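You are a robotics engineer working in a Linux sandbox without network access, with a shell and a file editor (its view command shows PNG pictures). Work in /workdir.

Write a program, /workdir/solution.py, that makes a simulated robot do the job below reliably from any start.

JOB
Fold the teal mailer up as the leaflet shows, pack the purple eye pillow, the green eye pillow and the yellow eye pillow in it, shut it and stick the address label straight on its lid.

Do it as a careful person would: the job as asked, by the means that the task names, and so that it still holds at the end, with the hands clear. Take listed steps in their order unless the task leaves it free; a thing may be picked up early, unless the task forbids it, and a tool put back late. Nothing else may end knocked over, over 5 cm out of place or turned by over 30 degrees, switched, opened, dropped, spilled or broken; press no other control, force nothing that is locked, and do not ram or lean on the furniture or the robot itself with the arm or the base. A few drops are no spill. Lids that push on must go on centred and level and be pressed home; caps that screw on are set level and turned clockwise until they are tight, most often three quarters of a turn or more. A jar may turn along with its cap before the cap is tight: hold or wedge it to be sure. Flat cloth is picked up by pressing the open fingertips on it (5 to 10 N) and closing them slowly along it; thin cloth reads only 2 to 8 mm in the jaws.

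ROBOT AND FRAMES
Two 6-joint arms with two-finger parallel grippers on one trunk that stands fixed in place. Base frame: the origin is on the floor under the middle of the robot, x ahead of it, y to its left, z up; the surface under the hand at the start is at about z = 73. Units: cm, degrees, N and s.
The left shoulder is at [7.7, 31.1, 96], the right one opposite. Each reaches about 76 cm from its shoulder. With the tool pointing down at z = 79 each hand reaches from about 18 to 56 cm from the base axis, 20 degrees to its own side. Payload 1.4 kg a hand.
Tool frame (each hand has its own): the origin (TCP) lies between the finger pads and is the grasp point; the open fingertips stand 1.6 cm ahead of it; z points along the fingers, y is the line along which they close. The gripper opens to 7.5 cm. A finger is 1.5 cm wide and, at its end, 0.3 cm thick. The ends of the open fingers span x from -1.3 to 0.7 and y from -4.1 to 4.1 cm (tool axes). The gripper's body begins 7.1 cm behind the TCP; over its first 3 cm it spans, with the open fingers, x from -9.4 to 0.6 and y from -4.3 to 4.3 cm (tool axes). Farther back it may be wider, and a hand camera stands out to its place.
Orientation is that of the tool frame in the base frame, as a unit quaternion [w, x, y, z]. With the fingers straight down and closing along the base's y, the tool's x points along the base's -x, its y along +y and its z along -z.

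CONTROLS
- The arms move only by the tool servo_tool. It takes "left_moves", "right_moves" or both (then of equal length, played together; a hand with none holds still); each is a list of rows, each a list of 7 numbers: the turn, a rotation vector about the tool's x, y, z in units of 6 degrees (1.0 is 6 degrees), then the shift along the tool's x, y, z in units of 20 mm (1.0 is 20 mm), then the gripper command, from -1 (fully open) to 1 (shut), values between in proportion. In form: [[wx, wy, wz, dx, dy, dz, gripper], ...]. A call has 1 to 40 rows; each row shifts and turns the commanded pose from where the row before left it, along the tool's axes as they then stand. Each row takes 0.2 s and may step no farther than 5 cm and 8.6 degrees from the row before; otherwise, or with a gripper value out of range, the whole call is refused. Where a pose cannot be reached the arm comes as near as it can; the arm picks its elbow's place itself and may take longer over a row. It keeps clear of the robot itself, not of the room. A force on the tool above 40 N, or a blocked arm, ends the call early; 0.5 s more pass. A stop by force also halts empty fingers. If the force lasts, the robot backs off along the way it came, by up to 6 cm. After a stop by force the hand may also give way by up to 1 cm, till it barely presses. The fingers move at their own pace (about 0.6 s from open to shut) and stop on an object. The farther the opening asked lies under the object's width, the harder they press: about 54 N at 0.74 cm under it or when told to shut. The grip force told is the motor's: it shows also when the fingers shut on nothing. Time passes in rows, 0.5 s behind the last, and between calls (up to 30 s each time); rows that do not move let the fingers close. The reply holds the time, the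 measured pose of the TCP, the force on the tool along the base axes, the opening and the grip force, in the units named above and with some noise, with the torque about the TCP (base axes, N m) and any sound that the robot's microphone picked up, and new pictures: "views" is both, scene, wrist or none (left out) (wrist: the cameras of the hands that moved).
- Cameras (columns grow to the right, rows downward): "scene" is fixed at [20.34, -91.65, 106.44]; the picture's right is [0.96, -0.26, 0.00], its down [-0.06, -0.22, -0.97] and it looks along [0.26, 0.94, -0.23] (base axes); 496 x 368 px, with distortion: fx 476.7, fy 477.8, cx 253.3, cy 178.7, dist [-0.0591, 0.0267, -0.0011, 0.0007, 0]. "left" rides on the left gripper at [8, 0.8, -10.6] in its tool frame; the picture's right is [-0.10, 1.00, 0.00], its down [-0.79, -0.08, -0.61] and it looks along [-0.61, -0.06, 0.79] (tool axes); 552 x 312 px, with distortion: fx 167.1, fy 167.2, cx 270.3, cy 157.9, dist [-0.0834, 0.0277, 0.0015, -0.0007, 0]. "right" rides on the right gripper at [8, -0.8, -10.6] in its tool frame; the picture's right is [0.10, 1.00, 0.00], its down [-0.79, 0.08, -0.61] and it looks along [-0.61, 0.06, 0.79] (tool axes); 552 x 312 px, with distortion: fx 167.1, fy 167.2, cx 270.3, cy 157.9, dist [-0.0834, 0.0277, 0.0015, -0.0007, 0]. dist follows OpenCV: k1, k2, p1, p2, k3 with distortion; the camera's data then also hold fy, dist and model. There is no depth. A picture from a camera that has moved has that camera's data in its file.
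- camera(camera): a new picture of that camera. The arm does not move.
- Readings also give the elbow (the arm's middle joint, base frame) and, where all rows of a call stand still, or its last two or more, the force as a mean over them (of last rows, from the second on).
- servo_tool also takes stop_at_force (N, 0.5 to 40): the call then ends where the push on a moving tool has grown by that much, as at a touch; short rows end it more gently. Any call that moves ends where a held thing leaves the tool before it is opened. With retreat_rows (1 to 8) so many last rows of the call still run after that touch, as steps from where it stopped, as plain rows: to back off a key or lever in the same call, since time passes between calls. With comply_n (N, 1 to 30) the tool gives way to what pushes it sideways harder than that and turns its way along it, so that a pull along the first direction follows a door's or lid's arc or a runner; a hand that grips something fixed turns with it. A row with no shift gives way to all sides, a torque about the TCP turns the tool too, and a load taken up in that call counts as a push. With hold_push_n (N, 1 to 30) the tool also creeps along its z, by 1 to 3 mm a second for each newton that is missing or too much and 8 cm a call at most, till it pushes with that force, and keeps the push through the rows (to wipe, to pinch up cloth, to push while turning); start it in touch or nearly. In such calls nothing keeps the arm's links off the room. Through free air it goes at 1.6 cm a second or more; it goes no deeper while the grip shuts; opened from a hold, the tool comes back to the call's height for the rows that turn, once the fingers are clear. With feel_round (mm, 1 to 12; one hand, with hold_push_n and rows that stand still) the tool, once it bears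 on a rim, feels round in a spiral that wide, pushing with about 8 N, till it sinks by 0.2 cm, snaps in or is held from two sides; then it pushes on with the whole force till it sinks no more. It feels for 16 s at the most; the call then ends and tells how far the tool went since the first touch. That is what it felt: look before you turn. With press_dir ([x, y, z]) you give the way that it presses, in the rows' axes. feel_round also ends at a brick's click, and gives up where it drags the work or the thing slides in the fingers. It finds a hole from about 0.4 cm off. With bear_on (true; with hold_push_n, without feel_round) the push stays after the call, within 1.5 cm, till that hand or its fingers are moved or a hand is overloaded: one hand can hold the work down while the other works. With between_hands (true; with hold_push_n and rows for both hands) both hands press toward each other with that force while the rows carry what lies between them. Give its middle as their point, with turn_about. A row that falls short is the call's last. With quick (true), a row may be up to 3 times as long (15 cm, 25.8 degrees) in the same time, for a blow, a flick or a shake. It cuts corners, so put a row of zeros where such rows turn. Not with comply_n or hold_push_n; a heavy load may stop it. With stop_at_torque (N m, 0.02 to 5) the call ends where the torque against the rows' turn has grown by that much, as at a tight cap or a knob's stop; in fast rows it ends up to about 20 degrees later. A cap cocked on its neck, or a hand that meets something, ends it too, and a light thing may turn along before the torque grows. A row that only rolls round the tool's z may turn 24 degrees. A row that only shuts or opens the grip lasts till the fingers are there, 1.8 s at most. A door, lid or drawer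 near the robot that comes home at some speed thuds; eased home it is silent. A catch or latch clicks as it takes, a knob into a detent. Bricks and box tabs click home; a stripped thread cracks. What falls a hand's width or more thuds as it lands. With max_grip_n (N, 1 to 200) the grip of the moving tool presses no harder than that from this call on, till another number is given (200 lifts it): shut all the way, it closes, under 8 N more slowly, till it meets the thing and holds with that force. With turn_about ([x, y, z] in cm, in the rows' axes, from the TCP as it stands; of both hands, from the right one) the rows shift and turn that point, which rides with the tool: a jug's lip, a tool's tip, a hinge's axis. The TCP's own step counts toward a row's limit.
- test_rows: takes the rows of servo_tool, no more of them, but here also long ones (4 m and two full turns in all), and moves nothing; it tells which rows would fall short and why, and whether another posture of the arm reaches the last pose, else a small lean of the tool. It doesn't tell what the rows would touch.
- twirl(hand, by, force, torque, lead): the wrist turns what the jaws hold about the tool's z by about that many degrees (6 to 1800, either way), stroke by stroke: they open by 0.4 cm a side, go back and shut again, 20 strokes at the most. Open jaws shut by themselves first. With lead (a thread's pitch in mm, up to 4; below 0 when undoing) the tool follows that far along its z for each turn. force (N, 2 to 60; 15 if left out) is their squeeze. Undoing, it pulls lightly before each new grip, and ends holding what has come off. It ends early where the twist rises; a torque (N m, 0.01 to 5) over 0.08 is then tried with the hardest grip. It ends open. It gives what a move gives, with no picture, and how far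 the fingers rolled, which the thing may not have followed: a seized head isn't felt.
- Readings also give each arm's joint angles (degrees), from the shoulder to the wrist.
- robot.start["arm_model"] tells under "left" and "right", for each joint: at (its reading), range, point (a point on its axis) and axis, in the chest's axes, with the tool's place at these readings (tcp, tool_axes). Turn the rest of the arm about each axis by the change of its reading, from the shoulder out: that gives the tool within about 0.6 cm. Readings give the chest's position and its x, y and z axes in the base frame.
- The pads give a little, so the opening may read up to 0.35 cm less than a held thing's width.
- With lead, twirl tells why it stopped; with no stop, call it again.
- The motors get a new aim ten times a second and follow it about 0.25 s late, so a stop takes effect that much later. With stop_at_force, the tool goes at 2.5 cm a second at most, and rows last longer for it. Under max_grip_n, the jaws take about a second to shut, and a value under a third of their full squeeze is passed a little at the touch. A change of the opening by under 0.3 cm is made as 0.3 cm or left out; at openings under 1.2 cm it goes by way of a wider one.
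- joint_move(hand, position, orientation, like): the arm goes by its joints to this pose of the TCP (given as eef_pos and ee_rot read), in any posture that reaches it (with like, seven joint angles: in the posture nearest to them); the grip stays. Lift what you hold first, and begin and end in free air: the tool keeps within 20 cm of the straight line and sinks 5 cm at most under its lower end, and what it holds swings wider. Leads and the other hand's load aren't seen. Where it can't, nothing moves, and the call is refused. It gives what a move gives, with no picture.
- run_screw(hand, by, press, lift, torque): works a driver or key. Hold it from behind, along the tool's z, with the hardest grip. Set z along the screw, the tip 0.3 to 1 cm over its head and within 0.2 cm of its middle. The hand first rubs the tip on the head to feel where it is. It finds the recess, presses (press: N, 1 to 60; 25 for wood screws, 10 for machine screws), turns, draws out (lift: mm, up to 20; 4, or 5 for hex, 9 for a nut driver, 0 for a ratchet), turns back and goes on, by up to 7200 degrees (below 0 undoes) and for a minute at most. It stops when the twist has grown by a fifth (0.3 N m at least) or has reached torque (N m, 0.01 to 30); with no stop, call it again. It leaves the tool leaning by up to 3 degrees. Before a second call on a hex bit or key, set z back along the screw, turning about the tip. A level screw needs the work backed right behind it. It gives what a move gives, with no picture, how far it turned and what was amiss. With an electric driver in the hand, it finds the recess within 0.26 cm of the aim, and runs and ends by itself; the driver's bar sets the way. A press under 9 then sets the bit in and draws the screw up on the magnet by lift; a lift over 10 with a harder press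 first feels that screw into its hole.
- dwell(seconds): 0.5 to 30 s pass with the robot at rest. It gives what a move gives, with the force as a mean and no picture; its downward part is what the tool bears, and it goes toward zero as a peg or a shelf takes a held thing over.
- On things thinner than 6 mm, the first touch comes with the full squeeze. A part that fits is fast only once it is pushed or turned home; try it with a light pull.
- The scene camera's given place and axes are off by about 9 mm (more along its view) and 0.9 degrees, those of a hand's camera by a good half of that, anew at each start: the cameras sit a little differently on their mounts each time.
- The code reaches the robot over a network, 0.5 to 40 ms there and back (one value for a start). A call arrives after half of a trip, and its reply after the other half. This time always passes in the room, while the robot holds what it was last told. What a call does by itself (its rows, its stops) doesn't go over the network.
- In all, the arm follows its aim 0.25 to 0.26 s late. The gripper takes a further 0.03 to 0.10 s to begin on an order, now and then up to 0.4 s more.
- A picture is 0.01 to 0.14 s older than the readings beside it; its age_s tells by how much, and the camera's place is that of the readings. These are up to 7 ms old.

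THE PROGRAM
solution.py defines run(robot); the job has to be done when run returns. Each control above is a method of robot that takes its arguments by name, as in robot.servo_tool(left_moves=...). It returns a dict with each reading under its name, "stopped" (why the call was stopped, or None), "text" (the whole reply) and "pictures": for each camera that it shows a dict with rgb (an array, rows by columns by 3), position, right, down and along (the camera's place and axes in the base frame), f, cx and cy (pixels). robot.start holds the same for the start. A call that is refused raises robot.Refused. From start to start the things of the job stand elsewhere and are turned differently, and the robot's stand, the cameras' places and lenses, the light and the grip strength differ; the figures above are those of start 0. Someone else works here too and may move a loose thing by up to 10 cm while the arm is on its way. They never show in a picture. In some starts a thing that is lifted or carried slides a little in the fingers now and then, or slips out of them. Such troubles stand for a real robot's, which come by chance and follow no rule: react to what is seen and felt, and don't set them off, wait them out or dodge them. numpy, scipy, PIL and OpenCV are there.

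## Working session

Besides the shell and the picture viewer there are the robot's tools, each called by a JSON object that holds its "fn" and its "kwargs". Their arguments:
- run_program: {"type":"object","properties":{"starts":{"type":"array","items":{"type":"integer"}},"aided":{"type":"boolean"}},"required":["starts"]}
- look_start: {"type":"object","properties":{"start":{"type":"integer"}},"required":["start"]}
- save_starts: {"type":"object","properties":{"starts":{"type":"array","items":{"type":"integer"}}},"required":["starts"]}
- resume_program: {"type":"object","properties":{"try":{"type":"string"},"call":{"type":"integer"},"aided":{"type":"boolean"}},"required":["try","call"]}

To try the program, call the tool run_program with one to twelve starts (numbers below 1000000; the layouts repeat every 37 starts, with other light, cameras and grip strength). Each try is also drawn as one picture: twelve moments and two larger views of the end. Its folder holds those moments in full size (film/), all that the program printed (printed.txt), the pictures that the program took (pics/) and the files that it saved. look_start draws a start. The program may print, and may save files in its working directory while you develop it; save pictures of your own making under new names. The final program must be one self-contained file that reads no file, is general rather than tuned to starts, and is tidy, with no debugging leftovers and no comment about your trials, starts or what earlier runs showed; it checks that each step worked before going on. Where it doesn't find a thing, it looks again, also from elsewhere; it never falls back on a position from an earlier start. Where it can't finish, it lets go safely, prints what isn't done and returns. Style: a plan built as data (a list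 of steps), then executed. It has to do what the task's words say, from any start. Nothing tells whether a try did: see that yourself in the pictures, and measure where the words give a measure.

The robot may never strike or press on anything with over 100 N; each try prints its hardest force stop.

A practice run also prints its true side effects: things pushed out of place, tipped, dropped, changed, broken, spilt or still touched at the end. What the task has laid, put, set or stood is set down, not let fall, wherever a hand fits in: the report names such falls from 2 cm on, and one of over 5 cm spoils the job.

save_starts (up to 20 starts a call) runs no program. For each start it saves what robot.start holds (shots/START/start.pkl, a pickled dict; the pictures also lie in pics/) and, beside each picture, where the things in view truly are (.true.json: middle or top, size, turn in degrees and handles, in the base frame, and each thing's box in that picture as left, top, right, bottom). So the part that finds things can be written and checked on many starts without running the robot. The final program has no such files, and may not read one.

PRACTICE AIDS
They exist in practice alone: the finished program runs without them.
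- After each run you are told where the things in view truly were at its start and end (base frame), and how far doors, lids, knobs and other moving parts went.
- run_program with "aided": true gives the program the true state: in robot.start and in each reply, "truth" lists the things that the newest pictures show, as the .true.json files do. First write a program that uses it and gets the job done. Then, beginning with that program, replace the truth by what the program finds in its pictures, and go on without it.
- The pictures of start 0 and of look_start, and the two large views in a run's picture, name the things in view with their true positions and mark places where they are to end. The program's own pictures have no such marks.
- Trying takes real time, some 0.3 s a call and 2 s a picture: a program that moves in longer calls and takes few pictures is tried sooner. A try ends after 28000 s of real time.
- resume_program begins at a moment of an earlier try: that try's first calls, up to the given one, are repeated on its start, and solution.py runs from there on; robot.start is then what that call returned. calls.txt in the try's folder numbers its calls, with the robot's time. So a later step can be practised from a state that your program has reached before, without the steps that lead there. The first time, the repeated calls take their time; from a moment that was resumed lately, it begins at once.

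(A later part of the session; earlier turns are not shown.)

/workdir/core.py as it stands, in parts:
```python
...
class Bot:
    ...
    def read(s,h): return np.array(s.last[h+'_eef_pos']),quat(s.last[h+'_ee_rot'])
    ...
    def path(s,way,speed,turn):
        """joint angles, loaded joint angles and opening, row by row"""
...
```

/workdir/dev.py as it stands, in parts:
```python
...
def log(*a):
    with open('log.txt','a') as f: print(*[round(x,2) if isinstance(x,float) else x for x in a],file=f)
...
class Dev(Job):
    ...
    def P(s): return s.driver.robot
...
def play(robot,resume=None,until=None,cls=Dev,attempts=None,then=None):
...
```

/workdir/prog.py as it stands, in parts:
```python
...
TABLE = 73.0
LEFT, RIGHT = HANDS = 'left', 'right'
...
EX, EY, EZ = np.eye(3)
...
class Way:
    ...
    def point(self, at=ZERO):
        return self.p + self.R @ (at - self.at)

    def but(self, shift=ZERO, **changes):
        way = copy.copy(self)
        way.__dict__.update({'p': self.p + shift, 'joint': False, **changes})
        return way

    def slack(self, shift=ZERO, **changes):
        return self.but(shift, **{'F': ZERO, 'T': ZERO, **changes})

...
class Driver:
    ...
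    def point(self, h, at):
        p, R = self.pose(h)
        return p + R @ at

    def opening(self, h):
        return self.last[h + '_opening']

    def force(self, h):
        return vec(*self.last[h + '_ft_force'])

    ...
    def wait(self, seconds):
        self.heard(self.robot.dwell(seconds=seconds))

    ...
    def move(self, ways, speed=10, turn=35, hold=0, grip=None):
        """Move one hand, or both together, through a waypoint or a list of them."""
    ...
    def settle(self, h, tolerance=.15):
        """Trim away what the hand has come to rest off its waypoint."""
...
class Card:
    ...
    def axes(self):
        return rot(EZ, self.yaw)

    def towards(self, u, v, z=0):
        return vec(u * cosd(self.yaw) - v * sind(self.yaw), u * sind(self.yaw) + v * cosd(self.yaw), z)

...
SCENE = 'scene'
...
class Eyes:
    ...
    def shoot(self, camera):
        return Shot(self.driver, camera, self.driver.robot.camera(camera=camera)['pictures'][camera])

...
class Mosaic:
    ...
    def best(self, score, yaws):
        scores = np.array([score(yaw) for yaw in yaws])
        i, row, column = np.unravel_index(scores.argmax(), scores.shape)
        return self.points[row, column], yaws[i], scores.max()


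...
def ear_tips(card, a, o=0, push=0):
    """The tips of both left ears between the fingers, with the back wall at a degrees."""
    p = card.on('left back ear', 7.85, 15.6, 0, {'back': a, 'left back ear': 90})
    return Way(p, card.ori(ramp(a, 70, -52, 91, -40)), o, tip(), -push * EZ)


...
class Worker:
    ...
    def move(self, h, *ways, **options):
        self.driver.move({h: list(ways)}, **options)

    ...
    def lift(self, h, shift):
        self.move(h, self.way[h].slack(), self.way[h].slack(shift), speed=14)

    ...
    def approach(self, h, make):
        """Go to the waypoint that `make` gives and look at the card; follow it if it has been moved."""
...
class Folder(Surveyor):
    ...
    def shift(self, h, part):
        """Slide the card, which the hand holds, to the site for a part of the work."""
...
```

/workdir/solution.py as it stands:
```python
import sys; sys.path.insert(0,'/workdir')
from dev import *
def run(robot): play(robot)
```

```bash
cd /workdir; cat src/7b_moves.py src/3_card.py; cat dev.py
```

```text
# ---------------------------------------------------------------- getting about

def hover(way, up):
    """Above a waypoint, with the fingers nearer to plumb."""
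    return way.slack(up * EZ, R=from_rotvec(.4 * np.cross(way.R[:, 2], -EZ)) @ way.R)


def home(h):
    return Way(vec(31, 33 * SIDE[h], 93), DOWN)


class Worker:
    """Moves the hands round the things on the table and keeps track of the card."""

    def __init__(self, robot):
        self.driver = Driver(robot)
        self.eyes, self.arm, self.way = Eyes(self.driver), self.driver.arm, self.driver.way
        self.card, self.unsure, self.rivals = None, {}, []
        self.blocks, self.sites, self.held, self.clicks_before = {}, {}, {}, {}

    def move(self, h, *ways, **options):
        self.driver.move({h: list(ways)}, **options)

    def room(self, h, Q, opening, card, fingers=False, other=None):
        """Room to spare at each posture, with the other hand where it is or at the waypoint given."""
        g = OTHER[h]
        q, o = (self.arm[g].joints(other), other.o) if other else (self.driver.aim[g], self.way[g].o)
        room = clearance(self.arm[h].balls(Q, opening), self.arm[g].balls(q, o), card, self.blocks, fingers)
        return np.min(list(room.values()), 0)

    def rooms(self, h, ways, card=None, other=None):
        """Room to spare at each waypoint, counting that of the joints too."""
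        Q = self.arm[h].solve(np.array([w.point() for w in ways]), np.array([w.R for w in ways]))
        pressing = Q + [self.arm[h].sag(q, way, 1) for q, way in zip(Q, ways)]
        return np.min([self.room(h, Q, ways[0].o or 0, card, other=other), (Arm.margin(Q) - 4) / 3,
                       clearance(self.arm[h].balls(pressing, 0))['shelf'] + 1.2], 0)

    def choose(self, h, make, *choices, card=None, other=None):
        """The first choice for which the waypoints that `make` gives have room, or else the roomiest; and its room."""
        options = sorted(itertools.product(*map(enumerate, choices)), key=lambda o: sum(rank for rank, _ in o))
        options = [[value for _, value in option] for option in options]
        rooms = self.rooms(h, [way for option in options for way in make(*option)], card, other)
        rooms = np.minimum(rooms.reshape(len(options), -1).min(1), .2)
        return options[rooms.argmax()], rooms.max()

    def route(self, h, goal, opening):
        """Postures that lead to the goal round the card, the other things and the other arm."""
        arm, start, card = self.arm[h], self.driver.aim[h], self.card and self.card.raised()

        def room(Q):
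            tips = arm.balls(Q, opening)[0][..., 2].min(-1) - TABLE - 1
            return np.minimum(self.room(h, Q, opening, card, fingers=True), tips)

        def lack(vias):
            stops = [start, *vias, goal]
            Q = np.vstack([np.linspace(a, b, int(np.abs(b - a).max() / 3) + 2) for a, b in zip(stops, stops[1:])])
            away = norm(arm.true(Q)[0][:, None] - places)
            return (np.minimum((at_ends - .3 + .2 * away).min(1), 1.5) - room(Q)).max()

        at_ends, places = room(np.array([start, goal])), arm.true(np.array([start, goal]))[0]
        random, best = np.random.default_rng(0), (lack([]), [])
        for i in range(240):
            if best[0] <= 0:
                break
            vias = []
            for t in [random.uniform(.2, .8)] if i % 2 else (.1, .9):
                p, R = arm.true(start + t * (goal - start))
                aside = vec(-4, 3 * SIDE[h], 6) + 5 * random.normal(size=3)
                vias.append(arm.solve(p + aside * min(.4 + i / 30, 1.5), R))
            if arm.margin(np.array(vias)).min() > 3:
                best = min(best, (lack(vias), vias), key=lambda found: found[0])
        if best[0] > 2.5:
            raise Trouble(f'no free way for the {h} hand')
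        return best[1]

    def go(self, h, way):
        """Travel through free air."""
        self.driver.set_offset(h, ZERO)
        vias = self.route(h, self.arm[h].joints(way), max(way.o or 0, self.way[h].o))
        vias = [Way(*self.arm[h].true(q), way.o, joint=True) for q in vias]
        self.move(h, *vias, way.but(joint=True), speed=24, turn=42)

    def lift(self, h, shift):
        self.move(h, self.way[h].slack(), self.way[h].slack(shift), speed=14)

    def home(self, *hands):
        for h in hands:
            self.go(h, home(h))

    def accept(self, h):
        """Let a hand that has taken hold of something stay where it has got to."""
        way = self.way[h]
        self.move(h, way.but((self.driver.point(h, way.at) - way.p) * (1, 1, 0)))

    def require(self, condition, trouble):
        if not condition:
            raise Trouble(trouble)

    def gap(self, h, expected):
        """The opening of a hand."""
        return self.driver.opening(h)

    def require_grip(self, h, what, thickness=.3, tolerance=.2):
        self.require(abs(self.gap(h, thickness) - thickness) < tolerance, f'the {h} hand does not hold the {what}')

    def require_bent(self, name, low, high=180):
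        angle = self.card.angle[name]
        self.require(low <= angle <= high, f'the {name} panel stands at {angle:.0f} degrees')

    def let_go(self, h):
        """Open a hand a little and draw it back along its fingers, or upwards if there is no room for that."""
        way = self.way[h].slack()
        self.move(h, way)
        if self.driver.opening(h) < 2.5:
            way = way.but(o=2.5)
            self.move(h, way, hold=2, grip=200)
        (up, back), _ = self.choose(h, lambda up, back: [way.but(back * unit(up * EZ - way.R[:, 2]))],
                                    (0, 1, 4), (8, 5))
        self.move(h, way.but(back * unit(up * EZ - way.R[:, 2])), speed=8)

    def free_hands(self):
        """Take the hands off the card, however they hold it."""
        for h in sorted(HANDS, key=lambda h: norm(self.way[h].F)):
            near = cKDTree(self.card.cloud()).query(self.driver.point(h, tip()))[0] < 5 if self.card else False
            if near and h not in self.held:
                self.let_go(h)

    def give_up(self):
        """Let go of everything and take the hands away, as far as that can be done."""
        self.held.clear()
        for action in (self.free_hands, *(lambda h=h: self.go(h, home(h).but(o=3)) for h in HANDS)):
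            with contextlib.suppress(Trouble, self.driver.robot.Refused):
                action()

    def recover(self):
        self.free_hands()
        if self.card:
            self.unsure = {name: 12 for name in self.unsure}
            self.inspect(*(h for h in HANDS if h not in self.held))

    def expect(self, angles, doubt=10, *rivals):
        """The next look starts from these angles, and also from any rivals."""
        self.card, self.rivals = self.card.copy(angles=angles), self.rivals + list(rivals)
        self.unsure.update(dict.fromkeys(angles, doubt))

    def views(self, *cameras):
        return [self.eyes.view(self.eyes.shoot(camera)) for camera in cameras]

    def look(self, *hands, aim=None, places=()):
        """Fit the card to new pictures; tells whether it was seen. The hand `aim` learns how far off it stands."""
        views = self.views(*hands, SCENE)
        guesses = [self.card, *(self.card.copy(angles=angles) for angles in self.rivals), *map(self.card.copy, places)]
        fit = track(guesses, views, self.unsure)
        if fit.matched < 30 or fit.share < .5:
            return False
        self.card = self.card.copy(fit.card.place(), {name: fit.card.angle[name] for name in self.unsure})
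        self.rivals = []
        self.unsure = {name: 3 if name in ('front', 'back', 'lid') else min(fit.doubt[name], 6) for name in self.unsure}
        if aim:
            error, eye = fit.errors[hands.index(aim)], views[hands.index(aim)].p
            offset = error[:3] + np.cross(np.radians(error[3:]), self.driver.point(aim, tip()) - eye)
            self.driver.set_offset(aim, np.clip(offset, -.5, .5))
        return True

    def approach(self, h, make):
        """Go to the waypoint that `make` gives and look at the card; follow it if it has been moved."""
        for _ in range(3):
            before = make()
            self.go(h, before)
            if not self.look(h, aim=h):
                self.inspect(h)
                self.go(h, make())
                return
            if norm(make().p - before.p) < 1.5:
                return

    def inspect(self, *hands):
        """Look at the card from one place after another until it is seen."""
        for u, v, z, tilt, lean in ((-9, 19, 15, -20, 20), (-12, 10, 20, -25, 5), (0, 27, 20, 0, 35)):
            for h in hands:
                place = np.maximum(self.card.at(u, SIDE[h] * v, z), (29, -50, 0))
                self.go(h, Way(place, self.card.ori(tilt, SIDE[h] * lean)))
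            if self.look(*hands):
                return
        raise Trouble('the mailer is not in sight')


# ---------------------------------------------------------------- the mailer

def card_panels():
    """Parent, a point of the crease, the direction away from it and the outline of each panel of the flat card.

    The origin is the middle of the base; u runs from its front to its back and v to the left.
    """
    def mirrored(half):
        return half + [(u, -v) for u, v in half[::-1]]

    panels = {'base': (None, None, None, mirrored([(-6.65, 10.8), (6.65, 10.8)])),
              'front': ('base', (-6.65, 0), (-1, 0), mirrored([(-6.65, 10.45), (-13.12, 10.45)])),
              'back': ('base', (6.65, 0), (1, 0), mirrored([(6.65, 10.45), (13.16, 10.45)])),
              'lid': ('back', (13.16, 0), (1, 0), mirrored([(13.16, 9.7), (26.1, 9.7)])),
              'tuck': ('lid', (26.1, 0), (1, 0), mirrored([(26.1, 9.3), (30.3, 9.1), (31.28, 8.67), (31.88, 7.6)]))}
    ear = [(6.9, 10.5), (6.9, 16.1), (7.3, 16.52), (11.3, 16.52), (12.78, 14.1), (12.92, 10.5)]
    wing = [(13.3, 9.7), (14.3, 11.88), (16.5, 13.82), (18.7, 15.04), (23.3, 15.04), (25.2, 9.7)]
    for h, k in SIDE.items():
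        for name, parent, v, outline in (
                ('front ear', 'front', 10.5, [(-u, v) for u, v in ear]), ('back ear', 'back', 10.5, ear),
                ('outer', 'base', 10.8, [(-6.7, 10.8), (-6.7, 17.33), (6.7, 17.33), (6.7, 10.8)]),
                ('top', f'{h} outer', 17.33, [(-6.43, 17.33), (-6.43, 18.01), (6.43, 18.01), (6.43, 17.33)]),
                ('inner', f'{h} top', 18.01, [(-6.43, 18.01), (-6.18, 24.27), (6.18, 24.27), (6.43, 18.01)]),
                ('wing', 'lid', 9.7, wing)):
            panels[f'{h} {name}'] = parent, (0, k * v), (0, k), [(u, k * v) for u, v in outline]
    return panels


def outline_samples():
    """Points along the panels' edges: their panel, place, outward direction and the crease that they lie on."""
    samples = []
    for i, (name, (_, _, _, outline)) in enumerate(PANELS.items()):
        outline = vec(*outline)
        for a, b in zip(outline, np.roll(outline, -1, 0)):
            length, along = norm(b - a), unit(b - a)
            out = vec(along[1], -along[0]) * np.sign((a - outline.mean(0)) @ vec(along[1], -along[0]))
            on = [j for j, (other, (parent, point, away, _)) in enumerate(PANELS.items())
                  if parent and name in (parent, other) and abs(out @ away) > .99 and abs((a - point) @ away) < .2]
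            for t in np.linspace(.4, length - .4, int(length / .7)) if length > 1.2 else ():
                u, v = a + t * along
                notch_or_tab = u < -13 and abs(v) < 1.4 or abs(v) > 24 and 2.1 < abs(u) < 5
                if not notch_or_tab:
                    samples.append((i, (u, v, 0), (*out, 0), on[0] if on else -1))
    return [np.array(column) for column in zip(*samples)]


def panel_grid(outline):
    outline = np.float32(outline)
    us, vs = (np.linspace(a, b, int((b - a) / .7) + 2) for a, b in zip(outline.min(0), outline.max(0)))
    return vec(*[(u, v, 0) for u in us for v in vs if cv2.pointPolygonTest(outline, (float(u), float(v)), True) > -.1])


def ancestors(name):
    return [name] + ancestors(PANELS[name][0]) if name else []


PANELS = card_panels()
NAMES = list(PANELS)
CORNERS = vec(*[[(*o[min(i, len(o) - 1)], 0) for i in range(8)] for *_, o in PANELS.values()])
CARRIES = np.array([[hinge in ancestors(name) for hinge in NAMES] for name in NAMES])
GRIDS = {name: panel_grid(panel[3]) for name, panel in PANELS.items()}
EDGE_PANEL, EDGE_POINT, EDGE_OUT, EDGE_CREASE = outline_samples()


def crease(angle, length, rest=0):
    """The moment, in N cm, that holds a crease of this length at this angle."""
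    return length / 42 * np.clip(angle - rest, 0, .33 * angle + 10.7)


class Card:
    """The mailer's place on the table and the angle of each crease."""

    def __init__(self, x, y, yaw):
        self.centre, self.yaw = vec(x, y, TABLE), yaw
        self.angle = dict.fromkeys(PANELS, 0.)

    def copy(self, place=None, angles=()):
        card = Card(*(place if place is not None else self.place()))
        card.angle = {**self.angle, **dict(angles)}
        return card

    def place(self):
        return vec(*self.centre[:2], self.yaw)

    def axes(self):
        return rot(EZ, self.yaw)

    def towards(self, u, v, z=0):
        return vec(u * cosd(self.yaw) - v * sind(self.yaw), u * sind(self.yaw) + v * cosd(self.yaw), z)

    def at(self, u, v, z=0):
        return self.centre + self.towards(u, v, z)

    def ori(self, tilt=0, lean=0, roll=0):
        """Fingers down, with the wrist tilted along u and leaning along v, and all that turned by roll."""
        return rot(EZ, self.yaw + roll) @ rot(EX, -lean) @ rot(EY, tilt) @ DOWN

    def frames(self, angles=()):
        """For each panel the rotation and shift that take the flat card's coordinates to the base frame."""
        angle, frames = {**self.angle, **dict(angles)}, {'base': (self.axes(), self.centre + .15 * EZ)}
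        for name, (parent, point, away, _) in list(PANELS.items())[1:]:
            (R, t), turn, point = frames[parent], rot((away[1], -away[0], 0), angle[name]), vec(*point, 0)
            frames[name] = R @ turn, t + R @ (point - turn @ point)
        return frames

    def on(self, name, u, v, w=0, angles=()):
        R, t = self.frames(angles)[name]
        return t + R @ vec(u, v, w)

    def corners(self):
        R, t = (np.array(a) for a in zip(*self.frames().values()))
        return t[:, None] + CORNERS @ flip(R)

    def cloud(self):
        return np.vstack([t + GRIDS[name] @ R.T for name, (R, t) in self.frames().items()])

    def raised(self):
        """A search tree of the points that stand off the table, or None."""
        points = self.cloud()
        points = points[points[:, 2] > TABLE + .8]
        return cKDTree(points) if len(points) else None


"""Development wrapper: logging, truth comparison, resuming."""
import sys,pickle,glob,time,traceback,os
sys.path.insert(0,'/workdir')
import prog
from prog import *
np.set_printoptions(precision=1,suppress=True,linewidth=200)
TRUE={'front':'front wall','back':'back wall','lid':'lid','tuck':'tuck flap'}
for w in HANDS: TRUE.update({f'{w} front ear':w+' front ear',f'{w} back ear':w+' back ear',f'{w} outer':w+' outer wall',f'{w} top':w+' wall top',f'{w} inner':w+' inner wall',f'{w} wing':w+' lid wing'})
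def short(n): return n if ' ' not in n else n[0].upper()+''.join(w[0] for w in n.split()[1:])
def log(*a):
    with open('log.txt','a') as f: print(*[round(x,2) if isinstance(x,float) else x for x in a],file=f)
class Proxy:
    loud=30
    def __init__(s,robot,n=0): s.r=robot; s.start=robot.start; s.Refused=robot.Refused; s.n=n; s.truth={}; s.pillows=[]; s.pics=0; s.clock=robot.start['clock']; s.said=set(); s.was={}
    def __getattr__(s,name):
        def call(**k):
            s.n+=1; r=getattr(s.r,name)(**k); s.clock=r.get('clock',s.clock); s.pics+=len(r.get('pictures') or ()) if name=='camera' else 0
            if name=='camera':
                T=r.get('truth') or []; T=T['things'] if isinstance(T,dict) else T
                s.truth.update({t['name'].replace('teal mailer ',''):t for t in T}); s.pillows=[t for t in T if t['name']=='eye pillow']
                for t in T:
                    if t['name'] in('address label','foam insert') and 'centre' in t:
                        if norm(vec(*t['centre'])-s.was.setdefault(t['name'],t['centre']))>.5: log('    MOVED',t['name'],s.was[t['name']],t['centre']); s.was[t['name']]=t['centre']
            if r.get('stopped'): log('    STOP',r['stopped'][:70],'of',len(k.get('left_moves') or k.get('right_moves') or ()))
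            for h in HANDS:
                if name=='servo_tool' and h+'_moves' in k and norm(vec(*r[h+'_ft_force']))>s.loud: log(f'    force[{s.n}]',h,vec(*r[h+'_ft_force']).round())
            for l in r['text'].split('\n'):
                if any(w in l for w in('leant','click','thud','crack','out of reach','fell short','struck')) and l not in s.said: log('    !!',l[:130]); s.said.add(l)
            return r
        return call
class Dev(Job):
    gauge=None; extra=True
    @property
    def P(s): return s.driver.robot
    def true_place(s):
        m=s.P.truth.get('teal mailer')
        if m and s.gauge:
            e,t=s.gauge; return np.r_[e[:2]+(rot(EZ,e[2]-t[2])@vec(*(vec(*m['centre'][:2])-t[:2]),0))[:2],wrap(m['yaw']+90+e[2]-t[2])]
    def to_mine(s,p):
        e,t=s.gauge; return vec(*e[:2],0)+rot(EZ,e[2]-t[2])@(vec(*p)-vec(*t[:2],0))
    def survey(s):
        super().survey(); m=s.P.truth.get('teal mailer')
        if m: s.gauge=s.card.place(),vec(*m['centre'][:2],m['yaw']+90)
        log('   card',s.card.place(),'true',s.gauge and s.gauge[1],{n:(*b.centre[:2].round().astype(int).tolist(),round(b.yaw)) for n,b in s.blocks.items()},'foot',s.blocks['leaflet'].centre[0]-10)
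    def choose_sites(s): super().choose_sites(); log('   sites',{k:v.tolist() for k,v in s.sites.items()})
    def views(s,*cams): s.P.truth={}; s.seen=super().views(*cams); return s.seen
    def look(s,*hands,aim=None,**k):
        before,unsure,rivals=s.card,dict(s.unsure),s.rivals; t0=time.process_time(); ok=super().look(*hands,aim=aim,**k); T=s.P.truth; tp=s.true_place(); f=prog.LAST[0]
        ang={n:T[k]['now'] for n,k in TRUE.items() if k in T}
        txt=' '.join(f'{short(n)}={ang[n]:.0f}'+(f'({s.card.angle[n]:.0f})' if abs(ang[n]-s.card.angle[n])>3.5 else '') if n in ang else f'{short(n)}=?{s.card.angle[n]:.0f}' for n in NAMES[1:] if (abs(ang[n])>3 or abs(s.card.angle[n])>3 if n in ang else not T and abs(s.card.angle[n])>3) and not(n in ang and 'top' in n or n in ang and abs(ang[n]-90)<6 and abs(s.card.angle[n]-90)<6 and n in TRAY and s.card.angle[n.split()[0]+' outer' if ' ' in n else 'left outer']>80))
        tilt=T.get('teal mailer',{}).get('tilt',0)
        log(f'   look#{s.P.pics-len(s.seen)}',''.join(h[0] for h in hands),'' if ok else 'UNSEEN',f'{f.matched}/{f.missed}',s.card.place(),'err' if tp is not None else '',(s.card.place()-tp) if tp is not None else '',f'tilt {tilt}' if tilt>1 else '',txt,('off '+str(s.arm[aim].offset)) if aim and norm(s.arm[aim].offset)>.25 else '')
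        pickle.dump(dict(card=before,rivals=rivals,unsure=unsure,after=s.card,views=[pack(v) for v in s.seen],fitted=[(v.p,v.R) for v in f.views],true=(tp,ang)),open(f'look{s.P.pics-len(s.seen):03d}.pkl','wb'))
        return ok
    def note(s,tag,*hands,cams=(SCENE,)):
        """extra pictures and the true state, without the program learning from them"""
        s.P.truth={}; n=s.P.pics
        for c in cams: s.eyes.shoot(c)
        T=s.P.truth; log(f'   note#{n}',tag,s.true_place(),T.get('teal mailer',{}).get('tilt'),' '.join(f'{short(n)}={T[k]["now"]:.0f}' for n,k in TRUE.items() if k in T and abs(T[k]['now'])>3 and not(n in TRAY and abs(T[k]['now']-90)<(3 if 'ear' in n or 'left' in n else 0.0))))
        for h in hands: w=s.way[h]; log('      ',h,'err',s.driver.point(h,w.at)-w.p,'rot',np.degrees(to_rotvec(s.driver.pose(h)[1]@w.R.T)),'o',s.driver.opening(h),'F',vec(*s.driver.last[h+'_ft_force']).round(),*(('q',s.driver.q(h).round()) if Arm.margin(s.driver.q(h))<10 else ()))
    def trace(s,step,*args,cams=(SCENE,RIGHT),skip=0):
        move=s.driver.move; n=[0]
        def traced(ways,*a,**k):
            move(ways,*a,**k); n[0]+=1
            if n[0]>skip: s.note(f'{step} {n[0]}',*ways,cams=cams)
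        s.driver.move=traced
        try: getattr(s,step)(*args)
        except Trouble as e: log('  TROUBLE',e)
        finally: del s.driver.move
    def gap(s,h,e):
        o=super().gap(h,e); s.gaps.append(o); return o
    def hold_down(s,*a):
        super().hold_down(*a); w=s.way[RIGHT]; log('   pin err',s.driver.point(RIGHT,w.at)-w.p)
    def pinch_up(s,h,way,*a):
        ok=super().pinch_up(h,way,*a); log('   pinch',ok,s.gaps); s.gaps=[]; return ok
    def route(s,h,goal,opening):
        v=super().route(h,goal,opening)
        if prog.LAST[1]>.3: log('   route short',prog.LAST[1])
        return v
    def see_pillow(s,c):
        ok=super().see_pillow(c); b=s.blocks[c]; t=min(s.P.pillows,key=lambda t:norm(s.to_mine(t['centre'])-b.centre),default=None) if s.gauge else None
        log(f'   pillow#{s.P.pics-1}',c,ok,b.centre,round(b.yaw),*(('err',b.centre-s.to_mine(t['centre']),round(wrap(b.yaw-t['yaw']-90,180)),'tilt',t['tilt']) if t else ())); return ok
    def see_label(s):
        ok=super().see_label(); b=s.blocks['label']; t=s.P.truth.get('address label')
        log(f'   label#{s.P.pics-1}',ok,b.centre,round(b.yaw),*(('err',b.centre-s.to_mine(t['centre']),round(wrap(b.yaw-t['yaw']-90,180))) if t and s.gauge else ())); return ok
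    def carry_pillow(s,c,way,goal): ok=super().carry_pillow(c,way,goal); log('   carried',c,way.p,'->',goal.p,ok,s.gaps); s.gaps=[]; return ok
    def shut_side(s,h):
        s.note('rolled',h,cams=(SCENE,h)); s.gaps=[]
        try: super().shut_side(h)
        finally: log('   shut',s.gaps); s.gaps=[]
    def latch_side(s,h):
        super().latch_side(h); log('   latch',s.gaps); s.gaps=[]; s.note('latched',h,cams=(SCENE,h))
    def seat_side(s,h): super().seat_side(h); s.note('seated',h,cams=(SCENE,h))
    def see_hold(s):
        h=s.held[RIGHT]; ok=super().see_hold(); log(f'   hold#{s.P.pics-1}',bool(ok),vec(*h),'->',vec(*s.held[RIGHT]),'label',{k:v for k,v in s.P.truth.get('address label',{}).items() if k in('yaw','tilt')}); return ok
    def check_label(s):
        try: super().check_label()
        finally:
            t,f=s.P.truth.get('address label'),prog.LAST[2]; o=on_lid(s.card,0)
            log(f'   LABEL#{s.P.pics-1}',f and((f.centre-o)@s.card.axes(),f.yaw),'true',t and s.gauge and((s.to_mine(t['centre'])-o)@s.card.axes(),round(wrap(t['yaw']+90+s.gauge[0][2]-s.gauge[1][2]-s.card.yaw,180),1),t['tilt'],t['foot_top_z']))
    def drag(s,c): log('   drag',c); super().drag(c)
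def pack(v):
    v=copy.copy(v); v.rgb=np.float16(v.rgb); v.coarse=None; return v
def unpack(v):
    v=copy.copy(v); v.rgb=np.float32(v.rgb); return v
def find_label(*a,f=prog.find_label): prog.LAST[2]=f(*a); return prog.LAST[2]
prog.find_label=find_label
prog.LAST=[None,0,None]; _track=prog.track
def track(*a): prog.LAST[0]=_track(*a); return prog.LAST[0]
prog.track=track
def dump(job,where):
    P=job.driver.robot; keep=job.driver.last; job.driver.robot=None; job.seen=None; job.driver.last={k:v for k,v in keep.items() if k not in('pictures','truth')}
    pickle.dump((job.__dict__,where),open(f'state{P.n:04d}.pkl','wb')); job.driver.robot=P; job.driver.last=keep
def play(robot,resume=None,until=None,cls=Dev,attempts=None,then=None):
    where=(0,0); t0=time.time()
    if resume:
        d,n=resume; job=cls.__new__(cls); job.__dict__,where=pickle.load(open(glob.glob(f'/workdir/runs/{d}/state{n:04d}.pkl')[0],'rb')); job.driver.robot=Proxy(robot,n)
    else: job=cls(Proxy(robot))
    job.gaps=[]; P=job.driver.robot; job.driver.__dict__.setdefault('adrift',set()); job.__dict__.setdefault('rivals',[]); job.__dict__.setdefault('clicks_before',{})
    if resume: job.driver.last=robot.start if 'left_eef_pos' in robot.start else job.driver.last
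    if then: return then(job)
    for i,(name,steps,after,done) in enumerate(PLAN):
        if i<where[0]: continue
        if until is not None and i>until: break
        for attempt in range(attempts or ATTEMPTS):
            j=0
            try:
                if attempt: log('  RECOVER'); job.recover()
                if attempt and done and getattr(job,done[0])(*done[1:]): log('  done already'); break
                for j,(step,*args) in enumerate(steps+after):
                    if not attempt and (i,j)<where: continue
                    dump(job,(i,j)); log(f'[{P.n}] t={P.clock:.0f} {i}.{j}',step,*[a for a in args if isinstance(a,str)]); job.gaps=[]; P.said=set()
                    getattr(job,step)(*args)
                    if job.gaps: log('   gaps',job.gaps)
                break
            except (Trouble,robot.Refused) as e:
                log('  TROUBLE',e,job.gaps); job.extra and job.note('trouble',cams=(SCENE,*HANDS))
                if j>=len(steps): job.recover(); break
            except Exception: log(traceback.format_exc()); print('crash',name); return
        else: print('gave up:',name); log('GAVE UP',round(time.time()-t0),'s real'); return
    dump(job,(i,0)); job.extra and job.note('end',cams=(SCENE,)); log(f'[{P.n}] END t={P.clock:.0f}',round(time.time()-t0),'s real')
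```

```bash
cd /workdir; cat X.py; cat lk.py; cat L.sh K.sh S.sh; for s in 15 18 29 22; do echo "=== $s"; sh L.sh 124 $s '6\.3 tap_back' 26 | cut -c1-220; done
```

```text
import sys; sys.path.insert(0,'/workdir')
from dev import *
def st(job,h,tag):
    job.P.truth={}; n=job.P.pics; job.eyes.shoot(SCENE); T=job.P.truth
    if f'{h} inner wall' not in T or f'{h} wall top' not in T: job.eyes.shoot(h)
    a=[T.get(f'{h} {n}',{}).get('now') for n in('outer wall','wall top','inner wall')]; w=job.way[h]; A=job.card.axes(); g=OTHER[h]
    tab=-(6.53*cosd(a[0])+.68*cosd(a[0]+a[1])+6.6*cosd(sum(a))) if None not in a else None
    log(f' #{n}',tag,*a,'tab',tab and float(tab),'b/f',*[T.get(n,{}).get('now') for n in('back wall','front wall')],'o',job.driver.opening(h),'g',job.driver.last[h+'_grip_force'],'F',(job.driver.force(h)@A).round(),'e',(job.driver.point(h,w.at)-w.p)@A,'oth',(job.driver.force(g)@A).round())
def exp(job,h):
    s=job; move=s.driver.move; k=[0]; s.clear_wing(h)
    def traced(ways,*a,**kw):
        move(ways,*a,**kw); k[0]+=1
        if k[0]>SKIP: st(s,h,f'{k[0]}')
    s.clicks_before[h]=s.driver.clicks; s.driver.move=traced
    with contextlib.suppress(Trouble): s.roll_side(h); s.shut_side(h); s.latch_side(h)
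def run(robot):
    play(robot,resume=RES,then=lambda job:exp(job,HAND))
SKIP=6
import re,glob,sys
for d in sorted(glob.glob(f'runs/{sys.argv[1]}_start*')):
    h=None; out=[]; cur=''
    for l in open(d+'/log.txt'):
        m=re.match(r'\[(\d+)\].*lock_side (\w)',l)
        if m: h=m[2].upper(); cur+=f'\n   {h}@{m[1]}:'
        if h and ('rolled' in l or 'latched' in l):
            a={k:v for k,v in re.findall(r'(\w+)=(-?\d+)',l)}; s='/'.join(a.get(h+k,'90') for k in 'oti')
            cur+=(' | #'+re.search(r'#(\d+)',l)[1]+' '+s) if 'rolled' in l else ' > '+s
        if 'shut [' in l: cur+=' '+re.search(r'\[(.*?)\]',l)[1].replace(' ','')
        if 'latch [' in l: cur+=' x%d'%len(l.split(','))
        if h and 'click' in l: cur+=' CLICK'
        if h and 'STOP' in l and 'held' not in l: cur+=' STOP'+('b' if 'blocked' in l else 'f')+l.split('(')[1][0]
    print(d[-7:],cur)
# L.sh run start from-regex [n]
f=$(ls -d /workdir/runs/$1_start$2)/log.txt; sed -n "/${3:-.}/,\$p" $f | sed 's/  */ /g; s/\[ /[/g; s/-0\. /0 /g; s/ 0\. / 0 /g; s/\[0\. /[0 /g; s/-0\.\]/0]/g; s/ 0\.\]/ 0]/g' | cut -c1-${W:-170} | head -${4:-300}
# K.sh run start... : the lock_side parts of the logs, short
r=$1; shift
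for s in "$@"; do echo "== $s"; awk '/^\[/{on=($0~/lock_side/)} /RECOVER/{on=1} on' runs/${r}_start$s/log.txt | grep -v "held thing\|^ *gaps" | sed 's/  */ /g; s/\[ /[/g; s/-0\. /0 /g; s/ 0\. / 0 /g; s/\[0\. /[0 /g; s/-0\.\]/0]/g; s/ 0\.\]/ 0]/g; s/\. / /g; s/\.\]/]/g; s/ err \[[^]]*\] rot \[[^]]*\]//; s/ off \[.*//; s/stopped in //; s/the force on the tool passed its limit//; s/; the commanded pose//; s/ [0-9]*\/[0-9]* \[/ [/; s/ err \[[^]]*\]//; s/\(note#[0-9]* [a-z]*\) \[[^]]*\]/\1/; s/\(note#[0-9]* [a-z]*\) None/\1/' | awk '/^ (left|right) o /{printf "%s",$0; next} {printf "\n%s",$0}' | cut -c1-${W:-170}; done
# S.sh run : one line per start + troubles
for d in /workdir/runs/$1_start*; do echo "== ${d##*_}"; grep -E "^\[|TROUBLE|STOP|GAVE|Error|!!|force\[|short" $d/log.txt | awk '/^\[/{last=$0; if($0~/END/)print; next} {if(last!=""){print last; last=""} print}' | sed 's/  */ /g; s/ (the readings.*//; s/the force on the tool passed its limit at//; s/stopped in //' | cut -c1-${W:-130}; done
=== 15
[233] t=365 6.3 tap_back
 look#78 l 199/36 [41. -0.2 -2.8] err [0.1 0 -0.5] front=86 Lbe=84 Lw=10(16) 
 look#80 l 204/38 [40.9 0 -2.3] err [0.2 0.2 -1. ] front=86 Lbe=84 Lw=10(15) 
[242] t=377 6.4 hold_ears
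 look#82 l 242/19 [40.9 -0.1 -2.2] err [0.1 0 -0.9] front=86 Lfe=86 Lbe=84 Lw=10(15) 
 gaps [0.29]
[256] t=403 6.5 fold_ear right back
 look#84 r 209/103 [42.2 11. 2.2] err [0.6 1.4 -0.5] tilt 2 front=78(82) back=90 Lfe=85(90) Lbe=86(93) Lw=10(15) Rbe=-14 
 look#86 r 232/80 [42.3 11.2 2.1] err [0.7 1.6 -0.6] tilt 2 front=78 back=90(94) Lfe=85(91) Lbe=86(94) Lw=10(15) Rbe=-14 off [0.2 0.2 0.3]
 look#88 r 240/59 [41.6 9.8 3.4] err [0 0.3 -0.3] tilt 2 back=89 Lfe=85(91) Lbe=86(96) Lw=10(14) Rbe=92 
[266] t=417 6.6 fold_ear right front
 look#90 r 269/41 [41.5 9.9 3.2] err [0 0.3 0.5] tilt 2 front=78 back=89 Lfe=85(92) Lbe=86(95) Lw=10 off [-0.1 0.2 -0.2]
 look#92 r 243/51 [41.7 9.7 2.7] err [0.2 0.2 -1. ] front=78 Lfe=85(88) Lbe=86(91) Lw=10(14) Rfe=86(73) Rbe=91 
 look#94 r 267/34 [41.5 10.2 3.6] err [0 0.6 -0.1] front=78(72) back=88 Lfe=85(90) Lbe=86(92) Lw=10(14) Rfe=86(78) 
 look#96 r 229/52 [41.5 9.8 3.3] err [0 0.2 -0.4] front=78(73) Lfe=85(90) Lbe=86(92) Lw=10 Rfe=94(80) Rbe=91 
[280] t=436 6.7 clear_wing right
[283] t=442 6.8 lock_side right
 look#98 r 190/37 [41.9 10.1 4.3] err [0.1 0.3 -0.4] tilt 2 front=78(70) back=88 Lfe=85(90) Lbe=87(92) Lw=10 
 note#100 rolled [42.1 10.4 6.7] 0 Lfe=86 Rfe=94 Rbe=102 Ro=91 Rt=42 Ri=87
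 right err [0.9 0.5 1.9] rot [1.3 -2.6 -0.4] o 3.03 F [0 -2. 6.]
 shut [2.07, 1.6]
 look#102 r 215/14 [41.9 10.2 4.5] err [-0.1 -0.1 -1.2] front=81(70) back=89 Lfe=85(90) Lbe=86(93) Lw=10 Ri=65(53) 
 note#104 rolled [42.1 10.5 6.7] 0 Lfe=86 Rfe=135 Ro=71 Rt=41 Ri=70
 right err [1.9 3.3 4.2] rot [6.9 -6.3 1.3] o 3.16 F [-2. -1. 9.]
 shut [0.0, 0.0]
 look#106 r 214/16 [42. 10.4 5.6] err [0 0 -1.1] front=81(68) back=89 Lfe=86(90) Lbe=87(93) Lw=10 Ri=65(55) 
=== 18
[207] t=349 6.3 tap_back
 look#70 l 213/14 [40.7 1.4 -0.9] err [0 -0.2 0.3] front=86 Lbe=84 Lw=9 Rbe=-13 
 look#72 l 226/12 [40.6 1.5 -0.3] err [0 -0.1 -0.1] front=86 Lbe=84 Lw=10 Rbe=-13 
[216] t=361 6.4 hold_ears
 look#74 l 300/5 [40.5 1.4 -0.3] err [-0.1 -0.2 -0.1] front=86 Lfe=87(83) Lbe=84 Lw=10 Rbe=-13 
 gaps [0.29]
[231] t=387 6.5 fold_ear right back
 look#76 r 304/11 [39.5 10. 1. ] err [-0.1 -0.2 0.1] front=87 back=92 Lfe=88 Lbe=88 Lw=10 Rbe=-13 
 look#78 r 281/17 [39.6 9.9 1.4] err [-0.1 -0.2 0.6] front=87 back=92 Lfe=88 Lbe=88 Rbe=88 
[238] t=398 6.6 fold_ear right front
 look#80 r 330/10 [39.5 10. 1.3] err [-0.1 -0.1 0.5] front=87 back=92 Lfe=88 Lbe=88 Lw=10 
 look#82 r 358/14 [39.6 9.7 1.5] err [-0.1 -0.4 0.7] front=87 back=92 Lfe=88 Lbe=88 Rfe=87 Rbe=88(91) 
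[245] t=408 6.7 clear_wing right
[248] t=414 6.8 lock_side right
 look#84 r 323/21 [40.1 10.2 4.8] err [-0.1 0 0.9] front=87 back=92 Lfe=88 Lbe=88 Lw=10 
 look#86 r 317/20 [40.1 10.3 4.8] err [-0.1 0.1 1. ] front=87 back=92 Lfe=88 Lbe=88(92) Lw=10 
 note#88 rolled [40.5 10.4 4.8] 0 Ro=90 Rt=66 Ri=69 Rw=-6
 right err [0.7 0.3 1.3] rot [0.3 -1.9 -0.1] o 3.02 F [0 -2. 5.]
 shut [0.86, 0.86]
 latch [0.83, 0.83, 0.83, 0.83, 0.86, 0.86, 0.86, 0.86, 0.86, 0.86]
 note#90 latched [40.5 10.4 4.8] 0 Ro=90 Rt=71 Ri=104 Rw=-6
 right err [-0.4 0.2 -0.2] rot [0.1 -0.1 0.7] o 1.38 F [-2. 2. 15.]
 look#92 r 322/29 [40.4 10.3 5.2] err [-0.1 -0.1 0.4] front=86 back=91 Lfe=87 Lbe=88(92) Lw=10 Ri=66(55) 
 STOP stopped in row 13 (right hand): the held thing left the tool; the comm of 13
 note#94 rolled [40.8 10.5 4.8] 0 Lfe=87 Ro=88 Rt=40 Ri=108 Rw=-6
 right err [-0.5 0.2 -0.1] rot [-0.4 1. 0.6] o 3.34 F [0 -1. 2.]
=== 29
[234] t=365 6.3 tap_back
 look#79 l 199/25 [40.5 -4.1 -5.8] err [0.1 0.1 -0.9] front=86 back=71 Lbe=80 Lw=12 Rbe=-13 
 look#81 l 258/24 [40.4 -4. -4.8] err [0.1 0.2 -0.9] front=86 Lbe=80 Lw=13 Rbe=-13 
[243] t=377 6.4 hold_ears
 look#83 l 246/17 [40.3 -4.3 -4.8] err [0 -0.1 -0.9] front=86 Lfe=85 Lbe=80 Lw=13 
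 gaps [0.27]
[257] t=400 6.5 fold_ear right back
 look#85 r 298/25 [39.5 0.4 2.3] err [0 0 -0.8] front=82 back=92 Lfe=86 Lbe=87(94) Lw=13 Rbe=-13 
 look#87 r 266/27 [39.5 0.3 2.6] err [0 -0.1 -0.5] back=92 Lfe=86 Lbe=87(94) Lw=13 Rbe=96 
[264] t=411 6.6 fold_ear right front
 look#89 r 336/16 [39.5 0.3 2.6] err [0 0 -0.5] front=82 back=92 Lfe=86 Lbe=87(95) Lw=13 
 look#91 r 284/24 [39.5 0.2 2.6] err [0 -0.1 -0.5] front=82 Lfe=87 Lbe=87(96) Rfe=88 Rbe=96 
[271] t=420 6.7 clear_wing right
[274] t=426 6.8 lock_side right
 look#93 r 262/13 [39.8 0.5 4. ] err [0.1 -0.1 -0.1] front=82 back=92 Lfe=87 Lbe=88(96) Lw=13 
 note#95 rolled [40.4 0.9 7.1] 0 Ro=90 Rt=58 Ri=78 Rw=-5
 right err [0.8 0.5 1.1] rot [1.1 -2.3 0.5] o 3.25 F [-1. 0 4.]
 shut [0.84, 0.84]
 latch [0.82, 0.84, 0.84, 0.82, 0.86, 0.84, 0.84, 0.84, 0.84, 0.84]
 note#97 latched [40.2 0.7 5.1] 0 Lfe=86 Ro=90 Rt=72 Ri=102
 right err [-0.3 0.2 -0.3] rot [-0.5 0.2 0.8] o 1.45 F [-4. -1. 18.]
 STOP stopped in row 6 (right hand): the held thing left the tool; the comma of 6
 look#99 r 263/17 [40.1 0.5 3.9] err [0 -0.1 -0.2] front=83 back=91 Lfe=86 Lbe=87(96) Lw=13 Ri=72(57) 
 note#101 rolled [40.1 0.6 4.1] 0 Lfe=86 Lbe=87 Ro=88 Rt=54 Ri=98
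 right err [-0.7 -0.2 -0.5] rot [-0.5 1.4 0.6] o 3.28 F [-1. 0 0]
 shut [0.84, 0.84]
=== 22
[235] t=373 6.3 tap_back
 look#90 l 283/23 [41.2 -8.8 -2.1] err [-0.2 -0.1 -0.2] front=87 Lbe=79 
 look#92 l 251/17 [41.1 -8.7 -1.3] err [-0.1 -0.1 -0.4] front=87 Lbe=79 
[244] t=384 6.4 hold_ears
 look#94 l 285/20 [41.1 -8.7 -1.2] err [-0.2 0 -0.2] front=87 Lfe=87 Lbe=79 
 gaps [0.29]
[259] t=409 6.5 fold_ear right back
 look#96 r 247/87 [41.4 -1.7 7.6] err [0.2 1. 1.5] tilt 3 back=88 Lfe=79(89) Lbe=82(91) Rbe=-10 
 look#98 r 228/55 [41.5 -1.6 7.6] err [0.1 1.2 0.6] tilt 2 front=66(81) back=88 Lfe=79(89) Lbe=82(93) Rbe=-10 off [0.2 0.1 0.1]
 look#100 r 252/37 [41.6 -2.1 8.6] err [0.1 0.5 0.6] back=86 Lfe=78(88) Lbe=82(92) Rbe=91 
[269] t=423 6.6 fold_ear right front
 look#102 r 292/52 [41.7 -2.1 8.3] err [0.3 0.6 0.3] front=66(81) back=86 Lfe=77(88) Lbe=82(92) off [-0.5 0.2 -0.3]
 look#104 r 298/49 [42.1 -2. 13.6] err [-0.2 0 0.5] front=69(73) Lfe=68(86) Lbe=76(92) Rfe=87 Rbe=90 Rw=-0(5) 
[276] t=433 6.7 clear_wing right
[279] t=439 6.8 lock_side right
 look#106 r 345/24 [42.8 -2. 16.3] err [-0.1 0 0.2] back=89 Lfe=64(84) Lbe=75(92) 
 look#108 r 351/21 [42.8 -1.9 16.3] err [0 0.1 0.2] back=89 Lfe=64(84) Lbe=74(92) 
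 force[287] right [-11. -12. 26.]
 note#110 rolled [42.5 -2.4 14. ] 0 front=69 back=88 Lfe=67 Lbe=76 Rbe=98
 right err [-1. 0.2 -0.9] rot [-0.4 2. 0.8] o 3.19 F [2. 0 -1.]
 shut [0.23, 0.23]
 look#112 r 352/16 [42.4 -2.4 14.3] err [-0.1 0 0.3] back=88 Lfe=65(81) Lbe=75(92) Ri=-0(19) 
 note#114 rolled [42.3 -2.6 14. ] 0 front=70 back=89 Lfe=65 Lbe=75
 right err [-1.1 0.1 -0.9] rot [-0.2 2.2 0.9] o 3.19 F [0 -1. 0]
 shut [0.23, 0.23]
 look#116 r 351/23 [42.2 -2.6 14.5] err [0 0 0.4] front=70 back=89 Lfe=64(80) Lbe=74(92) Ri=-0(19) 
```

```bash
cd /workdir; rm -rf old/src_c19; cp -r src old/src_c19; cat >> dev.py <<'E'
def auto(robot,*runs):
    """the saved state that belongs to this resumed moment"""
    S=os.getcwd().split('_start')[-1]; best=(9e9,None)
    for r in runs:
        for f in glob.glob(f'/workdir/runs/{r}_start{S}/log.txt'):
            for n,t in re.findall(r'^\[(\d+)\] t=(\d+)',open(f).read(),re.M): best=min(best,(abs(float(t)-robot.start['clock']),(f'{r}_start{S}',int(n))))
    log('resume',best); return best[1]
E
cat > Z.py <<'E'
import sys; sys.path.insert(0,'/workdir')
from dev import *
def st(s,tag):
    s.P.truth={}; s.eyes.shoot(SCENE)
    if 'back wall' not in s.P.truth or 'front wall' not in s.P.truth: s.eyes.shoot(RIGHT)
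    T=s.P.truth; w=s.way[LEFT]; A=s.card.axes()
    log(tag,'b/f',*[T.get(n,{}).get('now') for n in('back wall','front wall')],'tilt',T.get('teal mailer',{}).get('tilt'),'z %.2f'%(s.driver.point(LEFT,w.at)[2]-TABLE),'cmd %.2f'%(w.p[2]-TABLE),'F',(s.driver.force(LEFT)@A).round(),'o',s.driver.opening(LEFT),s.driver.last['left_grip_force'])
def exp(self):
    def over(): return ear_tips(self.card, self.card.angle['back'], 5).but(self.card.towards(-2, .5, 9))
    self.approach(LEFT, over)
    card, a = self.card, self.card.angle['back']; log('a',a)
    way = ear_tips(card, a, 5).but(card.towards(0, .5))
    self.move(LEFT, way.but(card.towards(-1, 0, 4)), way)
    self.driver.settle(LEFT, .2)
    self.move(LEFT, ear_tips(card, a, 1.3), hold=2)
    self.move(LEFT, ear_tips(card, a), hold=6, grip=8); st(self,'pinched')
    self.move(LEFT, *(ear_tips(card, b, 0, 4) for b in np.linspace(a, 91, 4)[1:]), speed=3, hold=1); st(self,'down4')
    self.move(LEFT, ear_tips(card, 91, 0, 13).but(-.4 * EZ), speed=.3, hold=1); st(self,'down13')
    for z in (-.4,0,.2,.4,.6):
        self.move(LEFT, ear_tips(card, 91).but(z * EZ), speed=1, hold=1); st(self,f'up{z}')
    self.move(LEFT, self.way[LEFT].but(), hold=2, grip=200); st(self,'hard')
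    self.move(RIGHT, self.way[RIGHT].slack(o=3), hold=2)
    self.lift(RIGHT, 10 * EZ); st(self,'alone')
    self.shift(LEFT, RIGHT); st(self,'shifted')
    self.move(LEFT, self.way[LEFT].but(F=-7 * EZ)); st(self,'press7')
    self.driver.wait(20); st(self,'wait')
    self.move(LEFT, self.way[LEFT].but(-.3*EZ,F=-13 * EZ)); st(self,'press13')
    self.driver.wait(20); st(self,'wait')
def run(robot): play(robot,resume=auto(robot,124),then=exp)
E
cp Z.py solution.py; for s in 19 25 90 94 21; do grep -h "6\.4 hold_ears" runs/124_start$s/log.txt | head -1; done; ls runs | tail -3; head -3 runs/124_start18/calls.txt
```

```text
[225] t=371 6.4 hold_ears
[224] t=358 6.4 hold_ears
[242] t=379 6.4 hold_ears
[227] t=376 6.4 hold_ears
[247] t=393 6.4 hold_ears
124_start31
124_start90
124_start94
1 1.1 s servo_tool
2 2.4 s servo_tool
3 2.4 s camera
```

{"fn": "resume_program", "kwargs": {"try": "124_start18", "call": 216, "aided": true}}

```text
start 18: the program ran to its end; ended at 432 s after 36 calls; force stops 0; side effects: order box left front ear is still touched; order box left back ear is still touched; picture: runs/125_start18/film.png
truly, at the start (base frame, cm): teal mailer middle [41.2, -0.6, 73.1], turned -89.0 degrees; eye pillow middle [31.9, 32.8, 73.9], turned -10.0 degrees; teal mailer inside top [41.6, -0.6, 73.3], turned -89.0 degrees; eye pillow middle [43.5, 34.4, 73.9], turned -6.0 degrees; eye pillow middle [63.4, 29.8, 73.9], turned -79.0 degrees; address label middle [48.9, -34.4, 80.5], turned -89.0 degrees; teal mailer left inner wall middle [40.9, 20.6, 73.1], turned to 0.0 degrees (shut 90.0, open 0.0); teal mailer left wall top middle [41.0, 17.1, 73.1], turned to 0.0 degrees (shut 90.0, open 0.0); teal mailer left outer wall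 middle [41.0, 13.5, 73.1], turned to 0.0 degrees (shut 90.0, open 0.0); teal mailer left front ear middle [31.3, 12.8, 73.1], turned to -0.0 degrees (shut 90.0, open 0.0); teal mailer left back ear middle [50.8, 13.0, 73.1], turned to 0.0 degrees (shut 90.0, open 0.0); tear bar middle [33.5, -58.0, 75.4], turned -90.0 degrees; guide rod middle [38.4, -58.0, 75.0], turned -90.0 degrees; bar holder middle [35.7, -58.0, 74.0], turned -90.0 degrees; teal mailer front wall middle [31.3, -0.7, 73.1], turned to 0.0 degrees (shut 90.0, open 0.0); label feeder middle [52.7, -34.4, 76.7], turned -89.0 degrees
truly, at the end (base frame, cm): teal mailer middle [39.6, 11.0, 73.1], turned -88.0 degrees; eye pillow middle [35.2, 42.7, 73.9], turned -179.0 degrees; eye pillow middle [43.6, 43.1, 73.9], turned -179.0 degrees; eye pillow middle [52.3, 41.3, 73.9], turned -179.0 degrees; teal mailer left front ear middle [35.3, 21.4, 76.5], turned to 88.0 degrees (shut 90.0, open 0.0); teal mailer left outer wall middle [39.0, 25.1, 73.2], turned to 0.1 degrees (shut 90.0, open 0.0); teal mailer left back ear middle [42.8, 21.7, 76.2], turned to 88.3 degrees (shut 90.0, open 0.0); teal mailer left wall top middle [38.9, 28.6, 73.2], turned to 0.0 degrees (shut 90.0, open 0.0); teal mailer right front ear middle [33.2, -2.8, 76.3], turned to 0.7 degrees (shut 90.0, open 0.0); teal mailer left inner wall middle [38.8, 32.2, 73.2], turned to -0.1 degrees (shut 90.0, open 0.0); teal mailer front wall middle [32.7, 10.7, 76.4], turned to 86.1 degrees (shut 90.0, open 0.0); teal mailer back wall middle [46.1, 11.2, 76.4], turned to 91.4 degrees (shut 90.0, open 0.0); teal mailer left lid wing middle [44.9, 23.3, 86.3], turned to 9.5 degrees (shut 90.0, open 0.0); teal mailer right wall top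 middle [40.2, -6.7, 73.2], turned to 0.6 degrees (shut 90.0, open 0.0); teal mailer right lid wing middle [46.3, -0.9, 86.3], turned to -2.6 degrees (shut 90.0, open 0.0); teal mailer right outer wall middle [40.1, -3.1, 73.2], turned to 0.6 degrees (shut 90.0, open 0.0)
truly, parts that move: teal mailer left inner wall turns from 90 (shut) to 0 (open) degrees: 0 at the start, -0.3 to 0 on the way, -0.1 at the end; teal mailer left wall top turns from 90 (shut) to 0 (open) degrees: 0 at the start, -0.2 to 0.5 on the way, 0 at the end; teal mailer left outer wall turns from 90 (shut) to 0 (open) degrees: 0 at the start, 0 to 0.6 on the way, 0.1 at the end; teal mailer left front ear turns from 90 (shut) to 0 (open) degrees: -0 at the start, -0 to 166.5 on the way, 88 at the end; teal mailer left back ear turns from 90 (shut) to 0 (open) degrees: 0 at the start, -29.9 to 160.5 on the way, 88.3 at the end; teal mailer front wall turns from 90 (shut) to 0 (open) degrees: 0 at the start, 0 to 87 on the way, 86.1 at the end; teal mailer right inner wall turns from 90 (shut) to 0 (open) degrees: 0 at the start, 0 to 0 on the way, -0 at the end; teal mailer right wall top turns from 90 (shut) to 0 (open) degrees: 0 at the start, 0 to 0.8 on the way, 0.6 at the end
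```

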